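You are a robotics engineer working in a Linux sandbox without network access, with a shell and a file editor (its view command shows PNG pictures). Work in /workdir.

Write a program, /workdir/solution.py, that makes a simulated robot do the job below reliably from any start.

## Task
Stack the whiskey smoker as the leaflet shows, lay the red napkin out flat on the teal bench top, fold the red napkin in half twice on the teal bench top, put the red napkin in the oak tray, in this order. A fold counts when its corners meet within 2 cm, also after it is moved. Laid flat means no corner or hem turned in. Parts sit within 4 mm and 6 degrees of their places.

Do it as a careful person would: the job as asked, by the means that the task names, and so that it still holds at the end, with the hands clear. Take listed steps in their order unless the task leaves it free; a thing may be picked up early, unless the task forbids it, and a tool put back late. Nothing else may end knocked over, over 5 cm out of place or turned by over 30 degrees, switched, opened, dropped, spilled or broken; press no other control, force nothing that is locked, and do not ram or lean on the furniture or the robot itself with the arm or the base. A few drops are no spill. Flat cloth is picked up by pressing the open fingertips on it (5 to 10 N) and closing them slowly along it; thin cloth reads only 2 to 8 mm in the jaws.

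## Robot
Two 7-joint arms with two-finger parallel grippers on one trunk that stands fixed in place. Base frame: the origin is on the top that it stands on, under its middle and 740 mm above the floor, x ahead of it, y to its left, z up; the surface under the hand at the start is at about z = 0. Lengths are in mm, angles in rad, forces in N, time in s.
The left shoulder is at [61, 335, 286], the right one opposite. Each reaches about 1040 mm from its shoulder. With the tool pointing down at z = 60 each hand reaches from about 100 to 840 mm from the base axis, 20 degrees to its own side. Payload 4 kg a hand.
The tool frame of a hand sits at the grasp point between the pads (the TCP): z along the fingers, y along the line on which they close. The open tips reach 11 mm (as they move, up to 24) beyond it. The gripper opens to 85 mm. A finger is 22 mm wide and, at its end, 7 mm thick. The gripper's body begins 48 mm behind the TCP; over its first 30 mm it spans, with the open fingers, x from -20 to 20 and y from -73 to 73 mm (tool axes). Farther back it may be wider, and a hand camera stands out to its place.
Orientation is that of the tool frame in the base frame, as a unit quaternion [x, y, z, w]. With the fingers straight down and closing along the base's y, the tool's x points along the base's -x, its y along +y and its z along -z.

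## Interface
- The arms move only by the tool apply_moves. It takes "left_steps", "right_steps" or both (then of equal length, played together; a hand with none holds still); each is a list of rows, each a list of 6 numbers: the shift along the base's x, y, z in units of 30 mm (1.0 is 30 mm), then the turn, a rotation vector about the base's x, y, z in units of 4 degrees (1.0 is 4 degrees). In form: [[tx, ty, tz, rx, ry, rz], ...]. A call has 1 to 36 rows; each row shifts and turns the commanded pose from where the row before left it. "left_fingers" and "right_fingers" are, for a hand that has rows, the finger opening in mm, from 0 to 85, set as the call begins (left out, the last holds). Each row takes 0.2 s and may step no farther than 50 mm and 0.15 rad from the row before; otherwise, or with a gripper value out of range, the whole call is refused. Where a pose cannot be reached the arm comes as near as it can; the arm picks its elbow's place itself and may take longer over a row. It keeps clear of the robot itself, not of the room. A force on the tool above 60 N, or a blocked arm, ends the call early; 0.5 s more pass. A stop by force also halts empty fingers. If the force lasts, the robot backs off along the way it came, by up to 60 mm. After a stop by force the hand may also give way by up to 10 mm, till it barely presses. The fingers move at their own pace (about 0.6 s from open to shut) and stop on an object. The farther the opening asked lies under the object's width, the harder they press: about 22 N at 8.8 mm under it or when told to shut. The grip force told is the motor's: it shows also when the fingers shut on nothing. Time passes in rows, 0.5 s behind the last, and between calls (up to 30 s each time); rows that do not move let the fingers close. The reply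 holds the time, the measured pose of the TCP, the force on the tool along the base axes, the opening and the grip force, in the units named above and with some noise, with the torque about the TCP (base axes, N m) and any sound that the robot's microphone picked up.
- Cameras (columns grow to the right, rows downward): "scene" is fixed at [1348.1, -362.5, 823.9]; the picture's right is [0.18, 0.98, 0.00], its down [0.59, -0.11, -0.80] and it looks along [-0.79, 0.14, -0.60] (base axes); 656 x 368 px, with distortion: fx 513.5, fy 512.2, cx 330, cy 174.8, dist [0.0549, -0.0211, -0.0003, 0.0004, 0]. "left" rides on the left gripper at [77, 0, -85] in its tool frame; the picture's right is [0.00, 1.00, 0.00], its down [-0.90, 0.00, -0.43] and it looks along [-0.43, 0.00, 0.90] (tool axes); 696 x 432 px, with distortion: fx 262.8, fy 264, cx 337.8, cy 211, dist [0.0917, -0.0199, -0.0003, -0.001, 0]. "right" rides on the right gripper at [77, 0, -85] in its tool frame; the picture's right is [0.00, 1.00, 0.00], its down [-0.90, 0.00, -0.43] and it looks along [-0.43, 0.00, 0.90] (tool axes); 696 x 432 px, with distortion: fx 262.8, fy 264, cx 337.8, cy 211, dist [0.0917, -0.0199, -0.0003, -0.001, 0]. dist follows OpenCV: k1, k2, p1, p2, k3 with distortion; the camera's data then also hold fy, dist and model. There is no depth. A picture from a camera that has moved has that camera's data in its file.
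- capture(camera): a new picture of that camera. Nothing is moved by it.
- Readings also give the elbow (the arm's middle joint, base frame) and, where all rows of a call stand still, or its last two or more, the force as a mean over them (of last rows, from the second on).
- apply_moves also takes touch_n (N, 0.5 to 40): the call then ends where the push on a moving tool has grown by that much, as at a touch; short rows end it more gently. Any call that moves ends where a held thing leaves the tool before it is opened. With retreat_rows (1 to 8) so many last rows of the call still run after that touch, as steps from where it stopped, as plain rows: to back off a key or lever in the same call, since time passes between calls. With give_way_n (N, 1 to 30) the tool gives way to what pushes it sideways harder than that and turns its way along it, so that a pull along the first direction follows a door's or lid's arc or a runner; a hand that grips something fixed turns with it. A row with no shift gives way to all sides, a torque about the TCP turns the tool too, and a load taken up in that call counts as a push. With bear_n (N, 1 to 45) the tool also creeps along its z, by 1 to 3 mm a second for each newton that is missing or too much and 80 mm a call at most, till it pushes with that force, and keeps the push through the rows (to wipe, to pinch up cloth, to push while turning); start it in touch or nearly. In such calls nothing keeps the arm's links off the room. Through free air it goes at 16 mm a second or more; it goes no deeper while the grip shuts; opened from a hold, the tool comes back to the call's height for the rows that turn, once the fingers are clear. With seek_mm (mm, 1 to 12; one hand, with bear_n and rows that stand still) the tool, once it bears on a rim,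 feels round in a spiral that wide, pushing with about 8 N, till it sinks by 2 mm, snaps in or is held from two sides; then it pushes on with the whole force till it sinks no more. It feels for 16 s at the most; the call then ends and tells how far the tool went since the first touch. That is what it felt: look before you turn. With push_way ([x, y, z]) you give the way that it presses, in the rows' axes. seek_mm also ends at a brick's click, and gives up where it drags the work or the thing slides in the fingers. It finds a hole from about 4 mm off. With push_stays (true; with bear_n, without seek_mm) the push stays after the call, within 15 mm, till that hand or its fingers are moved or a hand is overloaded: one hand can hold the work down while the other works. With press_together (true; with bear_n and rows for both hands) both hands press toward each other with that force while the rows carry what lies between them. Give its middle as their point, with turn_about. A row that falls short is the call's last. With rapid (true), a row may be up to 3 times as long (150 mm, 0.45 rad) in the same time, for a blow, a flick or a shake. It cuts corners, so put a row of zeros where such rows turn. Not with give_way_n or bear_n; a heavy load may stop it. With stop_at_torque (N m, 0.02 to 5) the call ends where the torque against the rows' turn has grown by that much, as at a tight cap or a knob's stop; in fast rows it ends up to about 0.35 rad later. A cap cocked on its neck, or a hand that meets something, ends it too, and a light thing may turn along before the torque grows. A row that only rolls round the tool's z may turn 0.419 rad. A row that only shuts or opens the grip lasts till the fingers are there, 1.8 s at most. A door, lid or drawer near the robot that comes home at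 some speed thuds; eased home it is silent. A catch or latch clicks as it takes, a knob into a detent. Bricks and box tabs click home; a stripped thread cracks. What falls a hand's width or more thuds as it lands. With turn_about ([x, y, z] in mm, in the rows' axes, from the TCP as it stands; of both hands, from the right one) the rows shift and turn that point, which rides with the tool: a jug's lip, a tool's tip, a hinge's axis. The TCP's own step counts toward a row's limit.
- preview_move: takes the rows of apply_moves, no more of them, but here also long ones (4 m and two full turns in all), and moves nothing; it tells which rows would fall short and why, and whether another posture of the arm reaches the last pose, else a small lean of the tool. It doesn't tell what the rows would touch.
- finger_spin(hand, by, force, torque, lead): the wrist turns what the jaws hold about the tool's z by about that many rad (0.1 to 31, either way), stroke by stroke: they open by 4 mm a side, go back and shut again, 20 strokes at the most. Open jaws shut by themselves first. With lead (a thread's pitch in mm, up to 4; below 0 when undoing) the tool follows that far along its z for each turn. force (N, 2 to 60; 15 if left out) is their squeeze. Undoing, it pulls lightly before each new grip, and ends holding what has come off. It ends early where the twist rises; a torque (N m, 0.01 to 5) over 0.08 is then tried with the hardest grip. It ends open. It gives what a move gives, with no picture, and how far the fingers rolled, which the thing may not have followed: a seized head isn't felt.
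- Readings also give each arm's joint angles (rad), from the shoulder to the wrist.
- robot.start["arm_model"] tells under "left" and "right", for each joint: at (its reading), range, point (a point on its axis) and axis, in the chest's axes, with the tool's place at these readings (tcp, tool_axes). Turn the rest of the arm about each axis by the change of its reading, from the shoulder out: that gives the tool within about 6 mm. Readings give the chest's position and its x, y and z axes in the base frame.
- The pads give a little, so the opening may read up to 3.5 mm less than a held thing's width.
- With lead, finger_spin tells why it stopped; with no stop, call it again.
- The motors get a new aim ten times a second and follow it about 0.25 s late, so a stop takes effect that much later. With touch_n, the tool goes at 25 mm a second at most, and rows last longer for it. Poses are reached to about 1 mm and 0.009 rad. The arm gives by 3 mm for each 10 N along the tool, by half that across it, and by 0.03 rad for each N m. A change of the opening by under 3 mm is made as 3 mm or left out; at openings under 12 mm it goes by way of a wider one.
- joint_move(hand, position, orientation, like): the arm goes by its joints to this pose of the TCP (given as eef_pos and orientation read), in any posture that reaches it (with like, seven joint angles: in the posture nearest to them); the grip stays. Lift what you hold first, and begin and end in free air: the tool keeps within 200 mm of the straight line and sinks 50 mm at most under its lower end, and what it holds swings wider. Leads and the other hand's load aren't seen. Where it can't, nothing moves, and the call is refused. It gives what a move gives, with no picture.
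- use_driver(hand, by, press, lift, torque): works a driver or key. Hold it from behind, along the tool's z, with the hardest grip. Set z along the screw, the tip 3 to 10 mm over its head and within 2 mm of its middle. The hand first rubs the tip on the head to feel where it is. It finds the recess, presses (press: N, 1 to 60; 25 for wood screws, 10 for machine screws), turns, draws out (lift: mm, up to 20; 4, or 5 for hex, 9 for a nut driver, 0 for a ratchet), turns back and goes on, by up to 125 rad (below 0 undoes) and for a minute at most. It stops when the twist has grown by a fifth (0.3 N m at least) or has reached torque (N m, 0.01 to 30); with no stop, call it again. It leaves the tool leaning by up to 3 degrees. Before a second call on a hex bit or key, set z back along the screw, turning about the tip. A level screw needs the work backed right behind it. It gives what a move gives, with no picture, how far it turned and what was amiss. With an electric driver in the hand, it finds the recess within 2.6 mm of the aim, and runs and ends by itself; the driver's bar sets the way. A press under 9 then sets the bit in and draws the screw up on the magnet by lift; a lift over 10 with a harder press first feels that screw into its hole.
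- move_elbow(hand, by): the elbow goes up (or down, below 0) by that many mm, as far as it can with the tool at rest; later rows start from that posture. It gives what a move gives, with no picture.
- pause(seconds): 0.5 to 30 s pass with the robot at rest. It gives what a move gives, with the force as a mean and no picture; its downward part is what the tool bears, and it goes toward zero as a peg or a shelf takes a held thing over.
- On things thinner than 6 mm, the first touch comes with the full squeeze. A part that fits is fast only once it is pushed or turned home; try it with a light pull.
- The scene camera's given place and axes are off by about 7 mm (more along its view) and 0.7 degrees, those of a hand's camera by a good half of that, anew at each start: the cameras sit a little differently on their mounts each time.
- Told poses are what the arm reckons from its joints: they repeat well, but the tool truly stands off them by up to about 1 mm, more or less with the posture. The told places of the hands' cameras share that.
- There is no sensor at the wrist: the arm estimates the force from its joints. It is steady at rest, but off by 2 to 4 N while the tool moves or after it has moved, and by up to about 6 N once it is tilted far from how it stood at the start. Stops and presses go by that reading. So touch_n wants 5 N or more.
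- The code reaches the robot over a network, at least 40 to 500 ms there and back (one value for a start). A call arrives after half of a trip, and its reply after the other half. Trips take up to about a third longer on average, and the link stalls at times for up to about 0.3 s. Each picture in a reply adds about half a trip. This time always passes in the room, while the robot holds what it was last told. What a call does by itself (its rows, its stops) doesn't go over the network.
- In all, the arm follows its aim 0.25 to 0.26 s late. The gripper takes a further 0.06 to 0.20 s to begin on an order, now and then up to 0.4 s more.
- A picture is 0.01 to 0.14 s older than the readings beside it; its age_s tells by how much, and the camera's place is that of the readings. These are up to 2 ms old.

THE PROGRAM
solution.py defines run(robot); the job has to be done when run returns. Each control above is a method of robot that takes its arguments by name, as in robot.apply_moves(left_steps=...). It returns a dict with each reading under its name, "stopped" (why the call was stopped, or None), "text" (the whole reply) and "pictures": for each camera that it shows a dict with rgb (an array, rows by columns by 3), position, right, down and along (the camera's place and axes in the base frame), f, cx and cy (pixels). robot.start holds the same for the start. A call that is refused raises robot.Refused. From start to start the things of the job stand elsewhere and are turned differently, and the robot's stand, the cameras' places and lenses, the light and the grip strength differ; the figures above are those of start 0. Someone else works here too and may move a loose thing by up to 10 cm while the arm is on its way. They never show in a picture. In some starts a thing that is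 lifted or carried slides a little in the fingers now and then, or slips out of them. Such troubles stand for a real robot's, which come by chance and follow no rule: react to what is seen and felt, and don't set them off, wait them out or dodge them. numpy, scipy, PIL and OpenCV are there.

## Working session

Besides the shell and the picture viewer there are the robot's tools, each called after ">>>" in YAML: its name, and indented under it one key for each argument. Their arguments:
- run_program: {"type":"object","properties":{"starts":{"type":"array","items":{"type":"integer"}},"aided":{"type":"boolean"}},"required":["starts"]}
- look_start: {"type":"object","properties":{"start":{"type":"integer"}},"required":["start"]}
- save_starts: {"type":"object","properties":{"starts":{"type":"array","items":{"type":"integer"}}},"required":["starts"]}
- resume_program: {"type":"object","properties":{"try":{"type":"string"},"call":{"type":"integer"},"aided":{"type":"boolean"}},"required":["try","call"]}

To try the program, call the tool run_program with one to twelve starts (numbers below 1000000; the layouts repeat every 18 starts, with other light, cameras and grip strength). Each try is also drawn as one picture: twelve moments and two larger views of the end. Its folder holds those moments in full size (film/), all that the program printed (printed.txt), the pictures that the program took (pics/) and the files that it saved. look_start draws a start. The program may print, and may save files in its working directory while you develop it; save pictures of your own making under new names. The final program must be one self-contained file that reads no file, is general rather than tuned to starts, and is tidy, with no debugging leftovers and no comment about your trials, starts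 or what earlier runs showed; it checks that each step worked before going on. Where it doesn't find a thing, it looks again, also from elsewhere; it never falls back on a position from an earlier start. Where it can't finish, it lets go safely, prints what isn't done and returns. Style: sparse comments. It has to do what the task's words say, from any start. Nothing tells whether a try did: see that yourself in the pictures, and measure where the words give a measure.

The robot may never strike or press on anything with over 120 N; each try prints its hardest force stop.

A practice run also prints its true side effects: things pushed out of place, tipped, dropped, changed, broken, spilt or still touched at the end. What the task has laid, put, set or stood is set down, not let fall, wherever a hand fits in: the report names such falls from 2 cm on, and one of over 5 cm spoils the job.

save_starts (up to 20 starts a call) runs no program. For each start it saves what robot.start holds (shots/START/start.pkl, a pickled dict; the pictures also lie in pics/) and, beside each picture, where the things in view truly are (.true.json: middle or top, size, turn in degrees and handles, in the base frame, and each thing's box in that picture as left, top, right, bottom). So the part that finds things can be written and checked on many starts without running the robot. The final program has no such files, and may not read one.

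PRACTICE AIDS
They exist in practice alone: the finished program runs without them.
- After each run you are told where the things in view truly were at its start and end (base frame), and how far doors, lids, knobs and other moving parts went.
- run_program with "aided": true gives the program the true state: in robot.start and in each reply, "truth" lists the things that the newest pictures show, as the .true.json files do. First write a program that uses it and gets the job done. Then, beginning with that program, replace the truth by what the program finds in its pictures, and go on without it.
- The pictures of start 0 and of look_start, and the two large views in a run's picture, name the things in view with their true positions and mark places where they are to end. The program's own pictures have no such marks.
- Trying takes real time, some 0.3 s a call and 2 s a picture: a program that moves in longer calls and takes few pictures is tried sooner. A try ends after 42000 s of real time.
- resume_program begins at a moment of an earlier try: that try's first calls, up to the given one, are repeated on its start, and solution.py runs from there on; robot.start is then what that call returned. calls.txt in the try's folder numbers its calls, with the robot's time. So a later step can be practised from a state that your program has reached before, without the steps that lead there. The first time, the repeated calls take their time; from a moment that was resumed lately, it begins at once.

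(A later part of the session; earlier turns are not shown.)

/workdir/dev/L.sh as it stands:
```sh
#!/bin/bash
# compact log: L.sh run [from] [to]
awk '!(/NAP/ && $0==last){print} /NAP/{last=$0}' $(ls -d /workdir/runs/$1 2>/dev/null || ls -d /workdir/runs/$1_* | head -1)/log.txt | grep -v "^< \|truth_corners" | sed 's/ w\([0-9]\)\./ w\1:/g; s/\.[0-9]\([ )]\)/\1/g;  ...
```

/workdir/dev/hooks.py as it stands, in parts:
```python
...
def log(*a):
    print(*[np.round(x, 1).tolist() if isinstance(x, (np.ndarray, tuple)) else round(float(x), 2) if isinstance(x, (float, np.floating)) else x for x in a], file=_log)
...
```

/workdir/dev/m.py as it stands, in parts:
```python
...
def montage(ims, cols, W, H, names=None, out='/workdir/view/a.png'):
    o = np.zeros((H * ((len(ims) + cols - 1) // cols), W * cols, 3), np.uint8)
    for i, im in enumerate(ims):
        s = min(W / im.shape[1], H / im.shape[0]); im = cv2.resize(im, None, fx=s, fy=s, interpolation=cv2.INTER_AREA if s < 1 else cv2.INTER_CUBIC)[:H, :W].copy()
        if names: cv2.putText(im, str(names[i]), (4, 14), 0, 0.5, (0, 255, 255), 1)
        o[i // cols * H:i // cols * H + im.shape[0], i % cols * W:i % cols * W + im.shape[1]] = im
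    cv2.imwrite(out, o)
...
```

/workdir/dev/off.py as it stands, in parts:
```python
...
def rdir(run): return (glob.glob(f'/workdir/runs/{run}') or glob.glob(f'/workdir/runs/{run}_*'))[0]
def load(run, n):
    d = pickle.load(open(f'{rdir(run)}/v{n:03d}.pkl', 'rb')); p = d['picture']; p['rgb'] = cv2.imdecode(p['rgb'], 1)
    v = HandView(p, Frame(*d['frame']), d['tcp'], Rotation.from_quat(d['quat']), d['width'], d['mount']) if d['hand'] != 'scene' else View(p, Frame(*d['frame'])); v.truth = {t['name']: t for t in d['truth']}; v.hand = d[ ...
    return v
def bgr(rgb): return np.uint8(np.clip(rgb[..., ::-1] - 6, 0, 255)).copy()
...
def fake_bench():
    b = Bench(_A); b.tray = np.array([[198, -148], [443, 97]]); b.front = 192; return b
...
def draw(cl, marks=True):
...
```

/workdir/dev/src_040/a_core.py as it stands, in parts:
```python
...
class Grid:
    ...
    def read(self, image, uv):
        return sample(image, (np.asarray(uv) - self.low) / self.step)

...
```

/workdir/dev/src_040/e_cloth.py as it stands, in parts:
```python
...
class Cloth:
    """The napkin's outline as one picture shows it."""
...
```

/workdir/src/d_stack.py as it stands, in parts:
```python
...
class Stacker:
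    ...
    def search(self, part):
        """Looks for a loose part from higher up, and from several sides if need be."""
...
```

>>> run_program:
  starts: [24,25,26,27,28,29,30,31,32,33,34,35]
  aided: true

```text
start 24: the program ran to its end; ended at 554 s after 305 calls; force stops 0; side effects: none; picture: runs/042_start24/film.png
truly, at the start (base frame, mm): slate coaster middle [628.0, -165.0, 9.0], turned 156.0 degrees; tasting glass middle [683.0, -300.0, 33.0], turned 114.0 degrees; smoker chimney middle [544.0, -460.0, 18.0], turned 120.0 degrees; chip basket middle [558.0, -264.0, 12.0], turned 144.0 degrees; smoker lid middle [464.0, -252.0, 16.0], turned 141.0 degrees; red napkin middle [398.0, -69.0, 21.0], its own corners [[453.0, -134.0, 1.0], [340.0, -124.0, 1.0], [337.0, 47.0, 1.0], [497.0, -27.0, 1.0]], 31% lying open; teal bench top top [318.0, -177.0, 0.0], turned 135.0 degrees; leaflet middle [375.0, -519.0, 133.0], turned 133.0 degrees
truly, at the end (base frame, mm): slate coaster middle [697.0, -235.0, 9.0], turned 155.0 degrees; tasting glass middle [697.0, -235.0, 44.0], turned 124.0 degrees; smoker chimney middle [697.0, -235.0, 87.0], turned 145.0 degrees; smoker lid middle [696.0, -235.0, 121.0], turned 142.0 degrees; red napkin middle [418.0, -79.0, 1.0], its own corners [[651.0, -68.0, 7.0], [422.0, -300.0, 15.0], [187.0, -89.0, 3.0], [413.0, 142.0, 9.0]], 98% lying open; teal bench top top [318.0, -177.0, 0.0], turned 135.0 degrees; tray top [173.0, 152.0, 6.0], turned 135.0 degrees; leaflet middle [375.0, -519.0, 133.0], turned 133.0 degrees; oak tray middle [173.0, 152.0, 13.0], turned 135.0 degrees
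0 dev time limit

start 25: the program ran to its end; ended at 578 s after 358 calls; force stops 0; side effects: none; picture: runs/042_start25/film.png
truly, at the start (base frame, mm): slate coaster middle [639.0, -242.0, 9.0], turned 113.0 degrees; tasting glass middle [731.0, -381.0, 33.0], turned 100.0 degrees; smoker chimney middle [627.0, -449.0, 18.0], turned 112.0 degrees; chip basket middle [468.0, -405.0, 12.0], turned 164.0 degrees; smoker lid middle [520.0, -307.0, 16.0], turned 143.0 degrees; red napkin middle [398.0, -69.0, 21.0], its own corners [[453.0, -134.0, 1.0], [340.0, -124.0, 1.0], [337.0, 47.0, 1.0], [497.0, -27.0, 1.0]], 31% lying open; teal bench top top [318.0, -177.0, 0.0], turned 135.0 degrees; tray top [173.0, 152.0, 6.0], turned 135.0 degrees; leaflet middle [423.0, -569.0, 133.0], turned 132.0 degrees
truly, at the end (base frame, mm): slate coaster middle [671.0, -271.0, 9.0], turned 115.0 degrees; tasting glass middle [670.0, -270.0, 44.0], turned 117.0 degrees; smoker chimney middle [671.0, -271.0, 87.0], turned 131.0 degrees; smoker lid middle [671.0, -272.0, 121.0], turned 145.0 degrees; red napkin middle [367.0, -94.0, 4.0], its own corners [[431.0, -299.0, 12.0], [202.0, -78.0, 8.0], [190.0, -60.0, 11.0], [502.0, 9.0, 1.0]], 60% lying open; teal bench top top [318.0, -177.0, 0.0], turned 135.0 degrees; tray top [173.0, 152.0, 6.0], turned 135.0 degrees; oak tray middle [173.0, 152.0, 13.0], turned 135.0 degrees; leaflet middle [423.0, -569.0, 133.0], turned 132.0 degrees
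0 dev time limit

start 26: the program ran to its end; ended at 561 s after 353 calls; force stops 0; side effects: none; picture: runs/042_start26/film.png
truly, at the start (base frame, mm): slate coaster middle [615.0, -169.0, 9.0], turned 105.0 degrees; tasting glass middle [660.0, -326.0, 33.0], turned 145.0 degrees; smoker chimney middle [619.0, -434.0, 18.0], turned 102.0 degrees; chip basket middle [572.0, -353.0, 12.0], turned 145.0 degrees; smoker lid middle [507.0, -329.0, 16.0], turned 115.0 degrees; red napkin middle [398.0, -69.0, 21.0], its own corners [[453.0, -134.0, 1.0], [340.0, -124.0, 1.0], [337.0, 47.0, 1.0], [497.0, -27.0, 1.0]], 31% lying open; teal bench top top [318.0, -177.0, 0.0], turned 135.0 degrees; tray top [173.0, 152.0, 6.0], turned 135.0 degrees; leaflet middle [452.0, -515.0, 133.0], turned 131.0 degrees
truly, at the end (base frame, mm): slate coaster middle [692.0, -243.0, 9.0], turned 102.0 degrees; tasting glass middle [691.0, -242.0, 44.0], turned 159.0 degrees; smoker chimney middle [692.0, -242.0, 87.0], turned 120.0 degrees; smoker lid middle [692.0, -243.0, 121.0], turned 122.0 degrees; red napkin middle [413.0, -96.0, 1.0], its own corners [[407.0, -311.0, 18.0], [643.0, -110.0, 1.0], [424.0, 137.0, 10.0], [213.0, -81.0, 10.0]], 98% lying open; teal bench top top [318.0, -177.0, 0.0], turned 135.0 degrees; tray top [173.0, 152.0, 6.0], turned 135.0 degrees; leaflet middle [452.0, -515.0, 133.0], turned 131.0 degrees; oak tray middle [173.0, 152.0, 13.0], turned 135.0 degrees
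0 dev time limit

start 27: the program ran to its end; ended at 580 s after 354 calls; force stops 0; side effects: none; picture: runs/042_start27/film.png
truly, at the start (base frame, mm): slate coaster middle [608.0, -182.0, 9.0], turned 149.0 degrees; tasting glass middle [710.0, -270.0, 33.0], turned 125.0 degrees; smoker chimney middle [676.0, -435.0, 18.0], turned 150.0 degrees; chip basket middle [588.0, -384.0, 12.0], turned 102.0 degrees; smoker lid middle [518.0, -325.0, 16.0], turned 137.0 degrees; red napkin middle [398.0, -69.0, 21.0], its own corners [[453.0, -134.0, 1.0], [340.0, -124.0, 1.0], [337.0, 47.0, 1.0], [497.0, -27.0, 1.0]], 31% lying open; teal bench top top [318.0, -177.0, 0.0], turned 135.0 degrees; tray top [173.0, 152.0, 6.0], turned 135.0 degrees; leaflet middle [444.0, -537.0, 133.0], turned 119.0 degrees
truly, at the end (base frame, mm): slate coaster middle [682.0, -256.0, 9.0], turned 149.0 degrees; tasting glass middle [681.0, -256.0, 44.0], turned 133.0 degrees; smoker chimney middle [681.0, -257.0, 87.0], turned 166.0 degrees; smoker lid middle [682.0, -257.0, 121.0], turned 143.0 degrees; red napkin middle [342.0, -119.0, 9.0], its own corners [[436.0, -293.0, 18.0], [462.0, 4.0, 29.0], [223.0, -157.0, 1.0], [334.0, -33.0, 1.0]], 45% lying open; teal bench top top [318.0, -177.0, 0.0], turned 135.0 degrees; tray top [173.0, 152.0, 6.0], turned 135.0 degrees; oak tray middle [173.0, 152.0, 13.0], turned 135.0 degrees; leaflet middle [444.0, -537.0, 133.0], turned 119.0 degrees
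0 dev time limit

start 28: the program ran to its end; ended at 580 s after 347 calls; force stops 0; side effects: none; picture: runs/042_start28/film.png
truly, at the start (base frame, mm): slate coaster middle [613.0, -176.0, 9.0], turned 108.0 degrees; tasting glass middle [786.0, -241.0, 33.0], turned 147.0 degrees; smoker chimney middle [659.0, -411.0, 18.0], turned 167.0 degrees; chip basket middle [532.0, -369.0, 12.0], turned 110.0 degrees; smoker lid middle [495.0, -277.0, 16.0], turned 148.0 degrees; red napkin middle [398.0, -69.0, 21.0], its own corners [[453.0, -134.0, 1.0], [340.0, -124.0, 1.0], [337.0, 47.0, 1.0], [497.0, -27.0, 1.0]], 31% lying open; teal bench top top [318.0, -177.0, 0.0], turned 135.0 degrees; tray top [173.0, 152.0, 6.0], turned 135.0 degrees; leaflet middle [440.0, -507.0, 133.0], turned 127.0 degrees; oak tray middle [173.0, 152.0, 13.0], turned 135.0 degrees
truly, at the end (base frame, mm): slate coaster middle [685.0, -249.0, 9.0], turned 102.0 degrees; tasting glass middle [685.0, -248.0, 44.0], turned 151.0 degrees; smoker chimney middle [686.0, -247.0, 87.0], turned 174.0 degrees; smoker lid middle [686.0, -247.0, 121.0], turned 148.0 degrees; red napkin middle [498.0, 23.0, 1.0], its own corners [[669.0, -48.0, 2.0], [434.0, 190.0, 1.0], [434.0, 194.0, 1.0], [662.0, -37.0, 6.0]], 51% lying open; teal bench top top [318.0, -177.0, 0.0], turned 135.0 degrees; tray top [173.0, 152.0, 6.0], turned 135.0 degrees; oak tray middle [173.0, 152.0, 13.0], turned 135.0 degrees; leaflet middle [439.0, -508.0, 133.0], turned 127.0 degrees
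0 0 dev time limit

start 29: the program ran to its end; ended at 588 s after 361 calls; force stops 0; side effects: none; picture: runs/042_start29/film.png
truly, at the start (base frame, mm): slate coaster middle [629.0, -223.0, 9.0], turned 116.0 degrees; tasting glass middle [745.0, -310.0, 33.0], turned 147.0 degrees; smoker chimney middle [664.0, -400.0, 18.0], turned 123.0 degrees; chip basket middle [547.0, -320.0, 12.0], turned 129.0 degrees; smoker lid middle [460.0, -311.0, 16.0], turned 138.0 degrees; red napkin middle [398.0, -69.0, 21.0], its own corners [[453.0, -134.0, 1.0], [340.0, -124.0, 1.0], [337.0, 47.0, 1.0], [497.0, -27.0, 1.0]], 31% lying open; teal bench top top [318.0, -177.0, 0.0], turned 135.0 degrees; leaflet middle [439.0, -551.0, 133.0], turned 140.0 degrees
truly, at the end (base frame, mm): slate coaster middle [675.0, -261.0, 9.0], turned 116.0 degrees; tasting glass middle [675.0, -261.0, 44.0], turned 157.0 degrees; smoker chimney middle [675.0, -260.0, 87.0], turned 137.0 degrees; smoker lid middle [676.0, -260.0, 121.0], turned 141.0 degrees; red napkin middle [418.0, -77.0, 1.0], its own corners [[649.0, -71.0, 7.0], [426.0, -292.0, 12.0], [187.0, -87.0, 5.0], [407.0, 148.0, 1.0]], 98% lying open; teal bench top top [318.0, -177.0, 0.0], turned 135.0 degrees; tray top [173.0, 152.0, 6.0], turned 135.0 degrees; oak tray middle [173.0, 152.0, 13.0], turned 135.0 degrees; leaflet middle [439.0, -551.0, 133.0], turned 140.0 degrees
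0 dev time limit

start 30: the program ran to its end; ended at 587 s after 339 calls; force stops 0; side effects: none; picture: runs/042_start30/film.png
truly, at the start (base frame, mm): slate coaster middle [605.0, -236.0, 9.0], turned 110.0 degrees; tasting glass middle [753.0, -362.0, 33.0], turned 113.0 degrees; smoker chimney middle [635.0, -419.0, 18.0], turned 140.0 degrees; chip basket middle [549.0, -339.0, 12.0], turned 147.0 degrees; smoker lid middle [468.0, -308.0, 16.0], turned 145.0 degrees; red napkin middle [398.0, -69.0, 21.0], its own corners [[453.0, -134.0, 1.0], [340.0, -124.0, 1.0], [337.0, 47.0, 1.0], [497.0, -27.0, 1.0]], 31% lying open; teal bench top top [318.0, -177.0, 0.0], turned 135.0 degrees; tray top [173.0, 152.0, 6.0], turned 135.0 degrees; leaflet middle [406.0, -470.0, 133.0], turned 140.0 degrees
truly, at the end (base frame, mm): slate coaster middle [655.0, -277.0, 9.0], turned 105.0 degrees; tasting glass middle [655.0, -276.0, 44.0], turned 119.0 degrees; smoker chimney middle [656.0, -276.0, 87.0], turned 154.0 degrees; smoker lid middle [654.0, -276.0, 121.0], turned 146.0 degrees; red napkin middle [352.0, -132.0, 1.0], its own corners [[526.0, -196.0, 1.0], [294.0, 29.0, 1.0], [282.0, 35.0, 4.0], [517.0, -188.0, 2.0]], 51% lying open; teal bench top top [318.0, -177.0, 0.0], turned 135.0 degrees; tray top [173.0, 152.0, 6.0], turned 135.0 degrees; leaflet middle [406.0, -470.0, 133.0], turned 140.0 degrees; oak tray middle [173.0, 152.0, 13.0], turned 135.0 degrees
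0 dev time limit

start 31: the program ran to its end; ended at 595 s after 314 calls; force stops 0; side effects: none; picture: runs/042_start31/film.png
truly, at the start (base frame, mm): slate coaster middle [654.0, -209.0, 9.0], turned 117.0 degrees; tasting glass middle [738.0, -324.0, 33.0], turned 132.0 degrees; smoker chimney middle [623.0, -433.0, 18.0], turned 155.0 degrees; chip basket middle [585.0, -316.0, 12.0], turned 120.0 degrees; smoker lid middle [493.0, -397.0, 16.0], turned 163.0 degrees; red napkin middle [398.0, -69.0, 21.0], its own corners [[453.0, -134.0, 1.0], [340.0, -124.0, 1.0], [337.0, 47.0, 1.0], [497.0, -27.0, 1.0]], 31% lying open; teal bench top top [318.0, -177.0, 0.0], turned 135.0 degrees; tray top [173.0, 152.0, 6.0], turned 135.0 degrees; leaflet middle [433.0, -565.0, 133.0], turned 130.0 degrees; oak tray middle [173.0, 152.0, 13.0], turned 135.0 degrees
truly, at the end (base frame, mm): slate coaster middle [693.0, -242.0, 9.0], turned 118.0 degrees; tasting glass middle [692.0, -241.0, 44.0], turned 144.0 degrees; smoker chimney middle [693.0, -242.0, 87.0], turned 173.0 degrees; smoker lid middle [693.0, -242.0, 121.0], turned 173.0 degrees; red napkin middle [416.0, -104.0, 1.0], its own corners [[640.0, -123.0, 1.0], [391.0, -316.0, 3.0], [185.0, -82.0, 1.0], [440.0, 123.0, 1.0]], 96% lying open; teal bench top top [318.0, -177.0, 0.0], turned 135.0 degrees; tray top [173.0, 152.0, 6.0], turned 135.0 degrees; oak tray middle [173.0, 152.0, 13.0], turned 135.0 degrees; leaflet middle [433.0, -565.0, 133.0], turned 130.0 degrees
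0 dev time limit

start 32: the program ran to its end; ended at 582 s after 372 calls; force stops 0; side effects: none; picture: runs/042_start32/film.png
truly, at the start (base frame, mm): slate coaster middle [576.0, -206.0, 9.0], turned 142.0 degrees; tasting glass middle [658.0, -335.0, 33.0], turned 131.0 degrees; smoker chimney middle [486.0, -413.0, 18.0], turned 116.0 degrees; chip basket middle [397.0, -351.0, 12.0], turned 155.0 degrees; smoker lid middle [453.0, -259.0, 16.0], turned 112.0 degrees; red napkin middle [398.0, -69.0, 21.0], its own corners [[453.0, -134.0, 1.0], [340.0, -124.0, 1.0], [337.0, 47.0, 1.0], [497.0, -27.0, 1.0]], 31% lying open; teal bench top top [318.0, -177.0, 0.0], turned 135.0 degrees; tray top [173.0, 152.0, 6.0], turned 135.0 degrees; leaflet middle [396.0, -550.0, 133.0], turned 135.0 degrees
truly, at the end (base frame, mm): slate coaster middle [650.0, -285.0, 9.0], turned 139.0 degrees; tasting glass middle [650.0, -284.0, 44.0], turned 141.0 degrees; smoker chimney middle [650.0, -283.0, 87.0], turned 132.0 degrees; smoker lid middle [650.0, -283.0, 121.0], turned 106.0 degrees; red napkin middle [374.0, -113.0, 7.0], its own corners [[449.0, -306.0, 12.0], [482.0, -5.0, 1.0], [186.0, -73.0, 25.0], [347.0, -146.0, 1.0]], 44% lying open; teal bench top top [318.0, -177.0, 0.0], turned 135.0 degrees; tray top [173.0, 152.0, 6.0], turned 135.0 degrees; oak tray middle [173.0, 152.0, 13.0], turned 135.0 degrees; leaflet middle [396.0, -550.0, 133.0], turned 135.0 degrees
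0 dev time limit

start 33: the program ran to its end; ended at 76 s after 41 calls; force stops 0; side effects: none; picture: runs/042_start33/film.png
truly, at the start (base frame, mm): slate coaster middle [668.0, -196.0, 9.0], turned 152.0 degrees; tasting glass middle [774.0, -303.0, 33.0], turned 160.0 degrees; smoker chimney middle [633.0, -416.0, 18.0], turned 112.0 degrees; chip basket middle [593.0, -317.0, 12.0], turned 100.0 degrees; smoker lid middle [483.0, -258.0, 16.0], turned 136.0 degrees; red napkin middle [398.0, -69.0, 21.0], its own corners [[453.0, -134.0, 1.0], [340.0, -124.0, 1.0], [337.0, 47.0, 1.0], [497.0, -27.0, 1.0]], 31% lying open; teal bench top top [318.0, -177.0, 0.0], turned 135.0 degrees; leaflet middle [425.0, -526.0, 133.0], turned 154.0 degrees; oak tray middle [173.0, 152.0, 13.0], turned 135.0 degrees
truly, at the end (base frame, mm): slate coaster middle [668.0, -196.0, 9.0], turned 152.0 degrees; tasting glass middle [697.0, -195.0, 51.0], turned 152.0 degrees; smoker chimney middle [633.0, -416.0, 18.0], turned 112.0 degrees; chip basket middle [593.0, -317.0, 12.0], turned 100.0 degrees; smoker lid middle [483.0, -258.0, 16.0], turned 136.0 degrees; red napkin middle [398.0, -69.0, 21.0], its own corners [[453.0, -134.0, 1.0], [340.0, -124.0, 1.0], [337.0, 47.0, 1.0], [497.0, -27.0, 1.0]], 31% lying open; teal bench top top [318.0, -177.0, 0.0], turned 135.0 degrees; tray top [173.0, 152.0, 6.0], turned 135.0 degrees; oak tray middle [173.0, 152.0, 13.0], turned 135.0 degrees; leaflet middle [425.0, -526.0, 133.0], turned 154.0 degrees
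 **k)
  File "solution.py", line 707, in search
    raise Failed(f'the {part.name} was not found')
<run_path>.Failed: the tasting glass was not found

start 34: the program ran to its end; ended at 586 s after 366 calls; force stops 0; side effects: none; picture: runs/042_start34/film.png
truly, at the start (base frame, mm): slate coaster middle [662.0, -182.0, 9.0], turned 110.0 degrees; tasting glass middle [762.0, -348.0, 33.0], turned 119.0 degrees; smoker chimney middle [638.0, -471.0, 18.0], turned 158.0 degrees; chip basket middle [429.0, -332.0, 12.0], turned 121.0 degrees; smoker lid middle [466.0, -236.0, 16.0], turned 144.0 degrees; red napkin middle [398.0, -69.0, 21.0], its own corners [[453.0, -134.0, 1.0], [340.0, -124.0, 1.0], [337.0, 47.0, 1.0], [497.0, -27.0, 1.0]], 31% lying open; teal bench top top [318.0, -177.0, 0.0], turned 135.0 degrees; tray top [173.0, 152.0, 6.0], turned 135.0 degrees; leaflet middle [401.0, -543.0, 133.0], turned 144.0 degrees; oak tray middle [173.0, 152.0, 13.0], turned 135.0 degrees
truly, at the end (base frame, mm): slate coaster middle [710.0, -229.0, 9.0], turned 113.0 degrees; tasting glass middle [710.0, -228.0, 44.0], turned 137.0 degrees; smoker chimney middle [710.0, -228.0, 87.0], turned 179.0 degrees; smoker lid middle [710.0, -228.0, 121.0], turned 139.0 degrees; red napkin middle [503.0, 23.0, 2.0], its own corners [[674.0, -36.0, 1.0], [428.0, 185.0, 1.0], [433.0, 192.0, 5.0], [679.0, -35.0, 1.0]], 50% lying open; teal bench top top [318.0, -177.0, 0.0], turned 135.0 degrees; tray top [173.0, 152.0, 6.0], turned 135.0 degrees; leaflet middle [401.0, -543.0, 133.0], turned 144.0 degrees; oak tray middle [173.0, 152.0, 13.0], turned 135.0 degrees
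0 0 dev time limit

start 35: the program ran to its end; ended at 77 s after 41 calls; force stops 0; side effects: none; picture: runs/042_start35/film.png
truly, at the start (base frame, mm): slate coaster middle [623.0, -128.0, 9.0], turned 158.0 degrees; tasting glass middle [736.0, -229.0, 33.0], turned 124.0 degrees; smoker chimney middle [683.0, -404.0, 18.0], turned 156.0 degrees; chip basket middle [641.0, -323.0, 12.0], turned 97.0 degrees; smoker lid middle [551.0, -269.0, 16.0], turned 104.0 degrees; red napkin middle [398.0, -69.0, 21.0], its own corners [[453.0, -134.0, 1.0], [340.0, -124.0, 1.0], [337.0, 47.0, 1.0], [497.0, -27.0, 1.0]], 31% lying open; teal bench top top [318.0, -177.0, 0.0], turned 135.0 degrees; tray top [173.0, 152.0, 6.0], turned 135.0 degrees; leaflet middle [413.0, -463.0, 133.0], turned 128.0 degrees; oak tray middle [173.0, 152.0, 13.0], turned 135.0 degrees
truly, at the end (base frame, mm): slate coaster middle [623.0, -128.0, 9.0], turned 158.0 degrees; tasting glass middle [653.0, -130.0, 51.0], turned 110.0 degrees; smoker chimney middle [683.0, -404.0, 18.0], turned 156.0 degrees; chip basket middle [641.0, -323.0, 12.0], turned 97.0 degrees; smoker lid middle [551.0, -269.0, 16.0], turned 104.0 degrees; red napkin middle [398.0, -69.0, 21.0], its own corners [[453.0, -134.0, 1.0], [340.0, -124.0, 1.0], [337.0, 47.0, 1.0], [497.0, -27.0, 1.0]], 31% lying open; teal bench top top [318.0, -177.0, 0.0], turned 135.0 degrees; tray top [173.0, 152.0, 6.0], turned 135.0 degrees; oak tray middle [173.0, 152.0, 13.0], turned 135.0 degrees; leaflet middle [413.0, -463.0, 133.0], turned 128.0 degrees
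 **k)
  File "solution.py", line 707, in search
    raise Failed(f'the {part.name} was not found')
<run_path>.Failed: the tasting glass was not found
```

```bash
cd /workdir; python3 dev/S.py 042; grep -h "RES" runs/042_start2[4-8]/log.txt | cut -c1-130 | head -50
```

```text
042s24 S152 | v25:31 v28:32 v31:98 smooth v32:98 [20 105 70 220] F1 v33:52(6,10) v34:51(6,10) v35:51(6,10) v36:51(6,10) =False@318 | v37:51 v40:51 v43:52 v46:53 v49:44 v52:72 FAILED dev time limit@554 end 554
042s25 S152 | v29:31 v32:31 v35:31 v38:71 v41:91 v44:99 smooth v45:100 [20 105 70 220] F1 v46:52(2,6) v47:51(1,5) v48:51(1,5) v49:51(1,5) =False@391 | v50:51 v53:50 v56:51 v59:52 v62:60 FAILED dev time limit@578 end 578
042s26 S130 | v25:31 v28:32 v31:30 v34:32 v37:30 v40:51 v41:51 v44:86 v47:99 [14 105 70 220] F1 v48:51(5,10) v49:51(5,10) v50:51(5,10) v51:51(5,10) =False@409 | v52:51 v55:28 v58:47 v59:47 v62:97 FAILED dev time limit@561 end 561
042s27 S129 | v25:31 v28:31 v31:44 v34:74 v37:89 v41:98 smooth v42:98 v45:96 v48:98 smooth v49:99 [14 105 70 220] F1 v50:53(9,18) v51:50(7,18) v52:50(7,18) v53:50(7,18)x =False@473 | v54:50 v57:50 v60:66 FAILED dev time limit@580 end 580
042s28 S137 | v25:31 v28:31 v31:63 v34:86 v37:89 v40:89 v43:98 smooth v44:99 [20 105 70 180] F1 xfirs =False@389 | v45:95 v48:99 smooth v49:99 v54:98 smooth smooth v55:98 [27 105 70 220] F1 v56:52(5,11) v57:50(3,13) v58:50(3,13) v59:50(3,13) =False@580 | FAILED dev time limit@580 end 580
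042s29 S131 | v25:31 v28:32 v31:97 v34:98 smooth v35:98 [27 105 70 220] F1 v36:50(6,10) v37:50(4,8) v38:50(4,7) v39:50(4,8) =False@311 | v40:50 v43:51 !slip#230 v46:30 v49:47 v52:61 v57:86 v60:98 smooth v61:99 FAILED dev time limit@588 end 588
042s30 S143 | v25:31 v28:31 xtake v31:32 v34:30 v37:97 smooth smooth v38:98 !slip#186 v41:96 v42:96 v45:98 [14 105 70 220] F1 v46:51(3,3) v47:50(3,4) v48:50(3,4) v49:50(3,4) =False@433 | v50:50 v53:51 v56:50 v59:50 FAILED dev time limit@587 end 587
042s31 S154 | v25:31 v28:31 xtake v31:31 v34:88 v37:98 smooth v38:98 [20 105 70 180] F1 v39:50(8,18) v40:50(7,20) v41:50(7,20) v42:50(7,20) =False@383 | v43:50 v44:50 !slip#227 v47:50 v48:50 trail v50:33 v53:64 v56:57 FAILED dev time limit@595 end 595
042s32 S133 | v27:31 v30:32 v34:72 v37:96 v40:98 smooth v41:100 [27 105 70 220] F1 v42:52(3,6) v43:50(3,5) v44:50(3,5) v45:50(3,5) =False@355 | v46:50 v49:50 v52:52 v56:59 v59:61 v62:51 FAILED dev time limit@582 end 582
042s33 !slip#35 Traceback (most recent call la@76 end 76
042s34 S132 | v25:31 v28:32 v31:97 v34:98 smooth v35:98 [14 105 70 220] F1 v36:52(1,6) v37:51(1,7) v38:51(1,6) v39:51(1,6) =False@307 | v40:51 v43:52 v46:51 v49:51 v52:47 v55:78 v58:99 smooth v59:99 [20 102 55 220] F1 v60:50(5,9) v61:50(5,10) v62:50(5,10) =False@586 | FAILED dev time limit@586 end 586
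042s35 !slip#35 Traceback (most recent call la@77 end 77
```

```bash
cd /workdir; dev/L.sh 042_start29 | sed -n '/> bring_to_edge/,/RUN/p' | cut -c1-150; dev/L.sh 042_start29 | sed -n '/STACKED/,/v028/p' | grep -v "^   J" | cut -c1-150 | tail -28;  dev/L.sh 042_start33 | tail -42 | head -24 | cut -c1-150
```

```text
> bring_to_edge 332 0.5
 #173 t277 l(0 105 240 h180) w85 g0 Fz-2 r(-231 -59 330 h135) w0:0 g33 Fz-1  
 l36  cloth v036 area 0.51 whole 1 (163 18 f0) (157 183 f0) (-167 178 f2) (-170 16 f0)
  NAP [[-172 176 1] [157 180 1] [158 186 1] [-164 182 1]] open 0 top 15.0
box [332 168 15] [([164.0 16.0] 3) ([157.0 183.0] 1) ([-172.0 181.0] 7) ([-169.0 14.0] 1)]
 #175 t279 l(-2 -14 35 h180) w85 g0 Fz-0  
 #176 t281 l(-2 -14 11 h180) w85 g0 Fz-0  
 #177 t283 l(-2 20 50 h180) w85 g0 Fz-1  
 #178 t286 l(-0 104 239 h180) w85 g0 Fz0 r(-229 -61 330 h135) w0:0 g33 Fz0  
 l37  cloth v037 area 0.51 whole 1 (161 19 f0) (159 184 f0) (-168 179 f2) (-170 14 f0)
  NAP [[-172 177 1] [158 182 1] [159 186 1] [-166 183 1]] open 0 top 15.0
box [332 168 15] [([162.0 16.0] 3) ([159.0 183.0] 1) ([-173.0 182.0] 7) ([-168.0 13.0] 1)]
 #180 t289 l(-2 -14 36 h180) w85 g0 Fz-1  
 #181 t290 l(-3 -14 11 h180) w85 g0 Fz1  
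 #182 t292 l(-3 19 50 h180) w85 g0 Fz-1  
 #183 t295 l(0 105 239 h180) w85 g0 Fz-1 r(-230 -59 330 h135) w0:0 g33 Fz0  
 l38  cloth v038 area 0.51 whole 1 (161 19 f0) (159 184 f0) (-168 179 f2) (-170 14 f0)
  NAP [[-172 177 1] [158 182 1] [159 186 1] [-167 182 1]] open 0 top 15.0
box [332 168 15] [([162.0 17.0] 3) ([159.0 183.0] 1) ([-173.0 183.0] 8) ([-167.0 13.0] 2)]
 #185 t298 l(-3 -16 36 h180) w85 g0 Fz-1  
 #186 t299 l(-2 -14 12 h180) w85 g0 Fz-1  
 #187 t302 l(-3 19 49 h180) w85 g0 Fz-2  
 #188 t304 l(0 104 238 h180) w85 g0 Fz-2 r(-229 -60 329 h135) w0:0 g34 Fz0  
 l39  cloth v039 area 0.51 whole 1 (161 19 f0) (159 183 f0) (-168 179 f2) (-170 14 f0)
  NAP [[-172 177 1] [158 182 1] [159 186 1] [-166 183 1]] open 0 top 15.0
box [332 168 15] [([162.0 17.0] 3) ([159.0 183.0] 1) ([-173.0 182.0] 7) ([-168.0 13.0] 1)]
 #190 t308 l(-2 -15 37 h180) w85 g0 Fz-2  
 #191 t309 l(-2 -14 11 h180) w85 g0 Fz-0  
 #192 t311 l(-3 19 49 h180) w85 g0 Fz-0  
RUN False
 r25  cloth v025 area 0.32 whole 1 (8 -111 f15) (38 -94 f11) (147 15 f3) (62 103 f5) (-50 81 f2) (-73 -21 f13) (-111 -37 f6) (-90 -96 f9) (-52 -105 f1
  NAP [[-81 -33 1] [6 -106 1] [129 13 1] [-36 74 1]] open 0.31 top 62.0
box [332 332 13] None
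> take
 #94 t142 l(138 14 94 h174) w45 g0 Fz1 r(-44 76 94 h39) w45 g0 Fz3  
> pinch left 173.92
 l26  cloth v026 area 0.11 whole 0 (145 10 f3)
 #96 t145 l(137 9 27 h175) w45 g0 Fz0  
 #97 t146 l(137 9 23 h175) w45 g1 Fz3 B 
 #98 t147 l(114 7 25 h175) w3:9 g0 Fz3  
 #99 t148 l(115 7 25 h175) w2:0 g40 Fz2  
> pinch right 39.12
 r27  cloth v027 area 0.12 whole 0 (-51 83 f3) (-56 41 f7)
  NAP [[-81 -33 1] [6 -106 1] [116 0 2] [-36 74 1]] open 0 top 62.0
 #101 t149 r(-44 78 25 h33) w45 g0 Fz1  
 #102 t150 r(-44 78 23 h33) w45 g1 Fz5 B 
 #103 t152 r(-26 67 25 h33) w3:1 g0 Fz4  
 #104 t153 r(-25 66 25 h33) w2:0 g40 Fz3  
> spread False
> lay_down
> release
 #105 t154 l(115 7 25 h175) w32 g0 Fz1 r(-25 66 24 h33) w32 g0 Fz2  
 #106 t155 l(115 7 110 h175) w32 g0 Fz-3 r(-26 66 110 h33) w32 g0 Fz-1  
> overview
 #107 t160 l(264 71 300 h90) w85 g0 Fz-2 r(1 -60 429 h180 p10) w85 g0 Fz-0  
 #108 t161 l(264 71 299 h90) w85 g0 Fz-1  
 #109 t162 r(1 -60 429 h180 p10) w85 g0 Fz-0  
 r28  cloth v028 area 0.33 whole 1 (7 -111 f15) (156 -21 f3) (67 105 f7) (-29 85 f6) (-57 39 f4) (-72 -20 f13) (-111 -38 f6) (-91 -96 f9) (-52 -105 f1
 #16 t29 r(-365 653 340 h177) w85 g0 Fz-2  
 #17 t33 l(-73 529 220 h68) w85 g0 Fz0  
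 l7 #19 t37 l(-100 558 279 h139 p20) w85 g0 Fz1  
 l8 #21 t39 l(-113 574 129 h139 p15) w85 g0 Fz0  
 l9 #23 t42 l(-73 528 201 h199) w85 g0 Fz1  
 l10mount [5.2 -1.9 -9.8 -0.3 -0.4 -0.0] err 0.1
 #25 t48 l(111 270 398 h45 p4) w85 g0 Fz1  
 l11> add
> measure_top 15.78
 #27 t52 r(-277 71 92 h148 p16) w85 g0 Fz2  
 r12> pick
 #29 t54 r(-429 73 130 h138 p16) w80 g0 Fz2  
 r13 #31 t56 r(-427 70 98 h137 p16) w80 g0 Fz-0  
 #32 t58 r(-426 70 51 h137 p16) w80 g0 Fz1 {'touch_n': 9} 
 #33 t60 r(-427 70 52 h138 p16) w80 g0 Fz1  
 #34 t61 r(-426 70 52 h138 p16) w58 g24 Fz1  
 #35 t63 r(-276 71 104 h148 p16) w46 g0 Fz2  in row 7 (right hand): the held thing left the tool; the comma
> search
 #36 t66 r(-324 -41 300 h137 p8) w85 g0 Fz-1  
 r14 #38 t70 r(-323 -41 379 h47 p8) w85 g0 Fz1  
 r15 #40 t76 r(-323 -40 379 h227 p8) w85 g0 Fz0  
 r16Traceback (most recent call last):
  File "solution.py" line 1532 in run
    _run(Counting(robot))
```

```bash
cd /workdir/dev; python3 - <<'P'
from off import *
ims = []; b = fake_bench()
for run, ns in (('042_start29', (36, 37, 38, 39)), ('042_start27', (50, 51, 52, 53))):
    for n in ns:
        v = load(run, n); ims.append(draw(Cloth(v, b, (0, 80), 220, 3))[100:])
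for run in ('042_start33', '042_start35'):
    n = len(glob.glob(rdir(run) + '/v*.pkl'))
    for k in (n - 2, n): ims.append(bgr(load(run, k).rgb)[:, 90:610])
montage(ims, 4, 400, 333)
P
```

```text
(no output)
```

View /workdir/view/a.png

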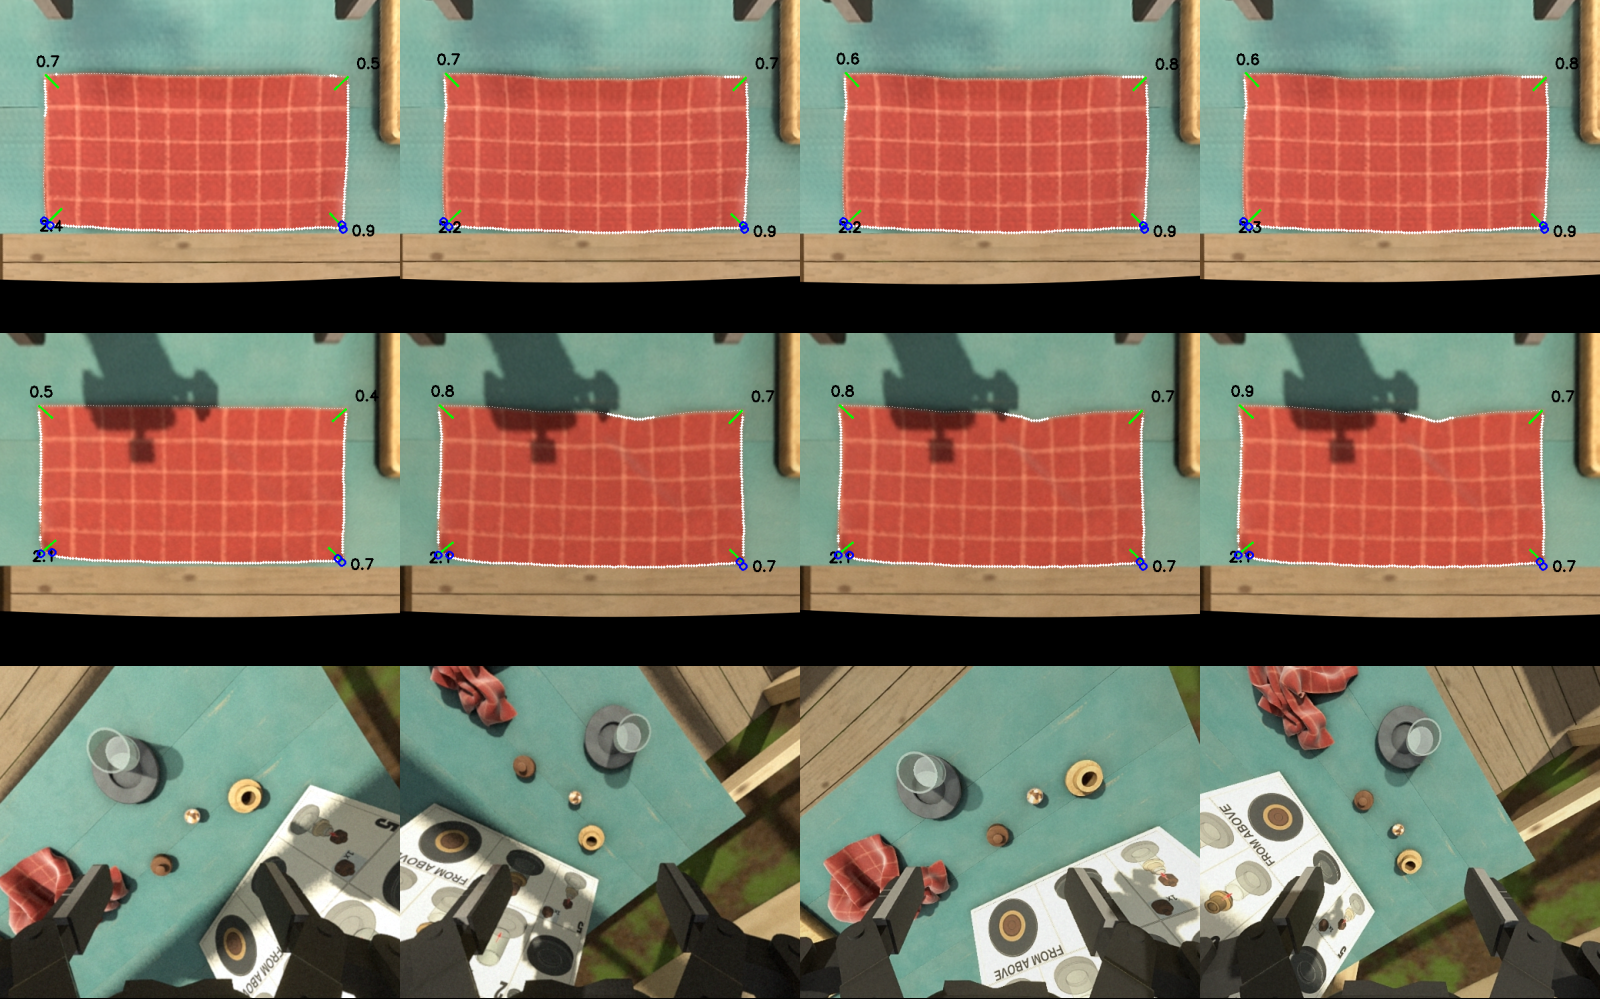

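```bash
cd /workdir; python3 - <<'P'
import glob, re, numpy as np
for d in sorted(glob.glob('runs/042_*')):
    L = open(d + '/log.txt').read().split('\n')
    for i, l in enumerate(L):
        if l.startswith('> first_fold'):
            flat = next(x for x in L[i::-1] if 'NAP' in x); F = np.array(eval(re.search(r'\[\[.*\]\]', flat)[0]))
            seg = L[i:i + 40]; j = next(k for k, x in enumerate(seg) if x.startswith('< first_fold'))
            rows = [x for x in seg[:j] if x.startswith(' #') and 'l(' in x and 'r(' in x]
            P = lambda x: [[float(y) for y in m[:2]] for m in re.findall(r'[lr]\((\S+) (\S+) ', x)]
            g = P(rows[2]); w = re.findall(r' w(\S+)', rows[2])
            mids = [F[F[:, 0] > F[:, 0].mean()].mean(0)[:2], F[F[:, 0] < F[:, 0].mean()].mean(0)[:2]]
            s = 'off L %s R %s w %s' % (np.round(g[0] - mids[0]), np.round(g[1] - mids[1]), w)
            if 'True' in seg[j]:
                K = np.array(eval(re.search(r'\[\[.*\]\]', next(x for x in seg[j:] if 'NAP' in x))[0]))
                fore = F[:, 1] > F[:, 1].mean()
                s += ' end %s' % np.round(P(rows[3])).tolist()
                for name, side in (('L', F[:, 0] > F[:, 0].mean()), ('R', F[:, 0] < F[:, 0].mean())):
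                    s += ' %s top%s low%s' % (name, K[side & fore][0], K[side & ~fore][0])
            print(d[-2:], s.replace('.0', '').replace('  ', ' '))
P
dev/L.sh 042_start28 | sed -n '/> first_fold/,/RUN/p' | head -14 | cut -c1-150
```

```text
24 off L [-12. -5.] R [ 8. -7.] w ['2', '2'] end [[148, 35], [-158, 35]] L top[159 187  6] low[164 179  1] R top[-172 186  1] low[-166 183  1]
25 off L [-3. -4.] R [ 7. -6.] w ['1.9', '1.9'] end [[150, 36], [-160, 35]] L top[157 186  2] low[162 182  1] R top[-167 182  1] low[-169 180  1]
26 off L [-2. -4.] R [ 7. -2.] w ['1.9', '1.9'] end [[150, 36], [-158, 36]] L top[154 184  2] low[163 179  1] R top[-172 187  5] low[-169 184  1]
27 off L [-7. -5.] R [5. 1.] w ['2', '2'] end [[149, 36], [-159, 36]] L top[157 186 10] low[152 182  3] R top[-162 175  14] low[-175 177  1]
28 off L [-10.  1.] R [13. -4.] w ['0', '2']
28 off L [-9. -0.] R [10. 1.] w ['2', '2'] end [[149, 35], [-158, 35]] L top[163 185  1] low[159 182  1] R top[-163 181  6] low[-174 179  2]
29 off L [-12. -4.] R [ 9. -2.] w ['2', '2'] end [[149, 36], [-158, 36]] L top[158 186  1] low[157 180  1] R top[-164 182  1] low[-172 176  1]
30 off L [-8. -3.] R [10. 1.] w ['1.9', '1.9'] end [[149, 35], [-158, 34]] L top[159 182  1] low[157 179  1] R top[-167 184  1] low[-170 182  1]
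31 off L [-13. -4.] R [6. 4.] w ['2.1', '2.1'] end [[150, 35], [-158, 36]] L top[169 177  1] low[172 159  1] R top[-161 180  1] low[-154 175  1]
32 off L [-10. -1.] R [ 8. -5.] w ['2.2', '2.2'] end [[150, 35], [-158, 36]] L top[160 185  1] low[160 179  1] R top[-167 184  2] low[-165 181  2]
34 off L [-9. -5.] R [ 8. -0.] w ['2', '2'] end [[150, 34], [-159, 35]] L top[159 187  1] low[158 181  1] R top[-170 178  2] low[-169 178  1]
34 off L [-9. -4.] R [11. 0.] w ['2', '2'] end [[149, 35], [-158, 35]] L top[163 180  5] low[162 171  1] R top[-172 185  1] low[-168 181  1]
> first_fold
 #229 t382 l(161 -29 59 h95) w45 g0 Fz1 r(-142 -15 60 h274) w45 g0 Fz-0  
 #230 t383 l(161 -29 26 h94) w45 g0 Fz1  
 #231 t384 l(161 -30 22 h94) w45 g0 Fz4 B 
 #232 t385 r(-141 -16 26 h275) w45 g0 Fz0  
 #233 t386 r(-142 -15 23 h275) w45 g1 Fz7 B 
 #234 t388 l(161 -30 25 h94) w2:9 g0 Fz1 r(-142 -15 25 h275) w4:3 g0 Fz4  
 #235 t389 l(161 -30 26 h94) w0:0 g27 Fz1 r(-142 -15 25 h275) w2:0 g34 Fz4  
RUN False
> first_fold
 #315 t523 l(125 -2 60 h88) w45 g0 Fz3 r(-179 -20 61 h265) w45 g0 Fz-0  
 #316 t524 l(125 -0 25 h88) w45 g0 Fz1  
 #317 t525 l(125 -1 22 h88) w45 g1 Fz2 B 
 #318 t526 r(-178 -19 26 h266) w45 g0 Fz0  
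```

```bash
cd /workdir; sed -n 30,127p src/b_parts.py; grep -l "left the tool" runs/0[34]*/log.txt | while read f; do echo -n "${f:5:12}: "; awk '/> add/{n++} /STACKED/{n=9} /left the tool/{printf "p%d%s ", n, $1}' $f; echo; done
```

```text
            own = (green > -0.42) & (yellow > (-0.04 if part is BASKET else 0.035))
        own &= seen & ~teal
        score = grid.ring_mean(own, 0.45 * r, 0.9 * r) + grid.ring_mean(teal, r + 4, r + 11) - 1
        if part is BASKET:
            score -= grid.ring_mean(~teal, r + 2, r + 6)
    best = np.unravel_index(np.argmax(score), grid.shape)
    return grid.uv[best], score[best]


def edge_strength(view, centre, edge, heights, directions, offsets):
    """Strength of an edge along each direction, at each offset from its radius."""
    span = 2.6 if edge.kind == 'ring' else 0.7
    radii = edge.radius + offsets[:, None] + np.array([-span, 0, span])
    rgb, seen = view.colours(centre + directions[:, None] * radii.ravel()[:, None], heights[:, None])
    inner, middle, outer = np.moveaxis(np.log(rgb).reshape(len(directions), len(offsets), 3, 3), 2, 0)
    step = outer - inner
    if edge.kind == 'ring':
        shades = np.array([[1, 0, 0], [2.5, -2.5, 0]]).T
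        strength = np.max((middle - (inner + outer) / 2) @ shades - 0.25 * np.abs(step @ shades), -1)
    elif edge.kind == 'hole':
        strength = step.mean(-1)
    else:
        strength = norm(step @ np.array([[1.5, -1.5, 0], [0, 0.7, -0.7], [0.25, 0.1, 0]]).T)
    return strength * seen.all(1)[:, None]


def fit_part(view, part, guess, foot=0.0, reach=6.0, scales=(1.0,)):
    """The exact place of a part near guess, and the share of its edges that agree."""
    around = way(np.arange(0, 360, 5))
    centre, eye = np.array(guess, float), view.eye
    for span, step in ((reach, 0.5), (2.0, 0.25)):
        offsets = np.arange(-1.5 * span - 6, 1.5 * span + 6.01, 0.25)
        rays, radii, strengths = [], [], []
        for edge in part.edges:
            points = centre + around * edge.radius
            heights = foot + np.where(((eye[:2] - points) * around).sum(1) > 0, edge.bottom, edge.top)
            shown = np.ones(len(around), bool)
            for other in part.edges:
                if other.top > edge.top + 3:
                    rise = (foot + other.top - heights) / (eye[2] - heights)
                    shown &= norm(points + (eye[:2] - points) * rise[:, None] - centre) > other.radius + 2
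            rays.append(around[shown])
            radii.append(np.full(shown.sum(), edge.radius))
            strengths.append(edge_strength(view, centre, edge, heights[shown], around[shown], offsets))
        rays, radii, strengths = np.concatenate(rays), np.concatenate(radii), np.concatenate(strengths)
        rows = np.arange(len(rays))
        votes = strengths / (np.abs(strengths).max(1, keepdims=True) + 0.04)
        shifts = Grid((-span, -span), (span + 0.01, span + 0.01), step).uv.reshape(-1, 2)
        trials = np.concatenate([at_height(shifts, scale - 1) for scale in scales])
        slopes = np.c_[rays, radii]
        index = np.int32(np.round((trials @ slopes.T - offsets[0]) / 0.25))
        best = trials[np.argmax(votes[rows, index].sum(1))]
        start, centre = centre, centre + best[:2]
    peaks = np.where(np.abs(offsets - (slopes @ best)[:, None]) <= 1.5, strengths, -1).argmax(1)
    before, top, after = (strengths[rows, peaks + k] for k in (-1, 0, 1))
    good = (top > 0.025) & (top >= before) & (top >= after)
    if good.sum() < 12:
        return centre, 0.0
    found = offsets[peaks] + 0.125 * (before - after) / np.minimum(before - 2 * top + after, -1e-6)
    fit = least_squares(lambda x: np.r_[slopes[good] @ x - found[good], 10 * (x[2] - best[2])], best,
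                        loss='cauchy', f_scale=0.4)
    return start + fit.x[:2], np.sum(np.abs(fit.fun[:-1]) < 0.8) / len(rays)


def fit_mount(views, places, known=False):
    """The error of a camera's mount (mm and degrees, tool axes), from parts seen from several sides."""
    mount = np.zeros(6)
    parts = list(places)
    centres = np.array([places[p] for p in parts])
    for rough in (True, False):
        sights = []
        for view in views:
            view.remount(mount)
            for i, part in enumerate(parts):
                if norm(view.eye[:2] - centres[i]) < 1.1 * (view.eye[2] - part.height):
                    if rough:
                        around = Grid(centres[i] - part.radius - 50, centres[i] + part.radius + 50, 2.0)
                        guess, score = spot_part(view, part, around)
                        if score < 0.55 or norm(guess - centres[i]) > 35:
                            continue
                        centre, share = fit_part(view, part, guess, reach=10, scales=np.arange(0.92, 1.09, 0.02))
                    else:
                        centre, share = fit_part(view, part, centres[i], reach=3)
                    if share > 0.5:
                        sights.append((view, i, view.project(at_height(centre, part.height))))

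        def misses(x):
            for view in views:
                view.remount(x[:6])
            found = x[6:].reshape(-1, 2)
            off = [(view.hit(pixel, parts[i].height) - found[i]) * 200 / (view.eye[2] - parts[i].height + 50)
                   for view, i, pixel in sights]
            return np.r_[np.ravel(off), x[:3] / 25, x[3:6] / 2, (found - centres).ravel() / (2 if known else 200)]

        fit = least_squares(misses, np.r_[mount, centres.ravel()], loss='soft_l1', f_scale=0.3, x_scale='jac')
        mount, centres = fit.x[:6], fit.x[6:].reshape(-1, 2)
    error = np.percentile(np.abs(fit.fun[:2 * len(sights)]), 80) if len(sights) >= 4 else np.inf
    return mount, dict(zip(parts, centres)), error
032_start37/: p0#30 
036_start101: p9#250 
036_start102: p9#217 p9#236 
036_start105: p9#269 
037_start103: p9#250 
037_start104: p9#180 p9#380 
037_start107: p9#121 p9#257 p9#265 p9#285 p9#306 
037_start108: p9#211 
037_start110: p9#301 
037_start112: p9#127 
040_start0/l: p1#41 
040_start5/l: p2#55 p2#66 p9#153 
040_start6/l: p9#144 
040_start7/l: p9#218 
040_start9/l: p9#176 
042_start29/: p9#230 
042_start30/: p9#186 
042_start31/: p9#227 
042_start33/: p1#35 
042_start35/: p1#35 
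```

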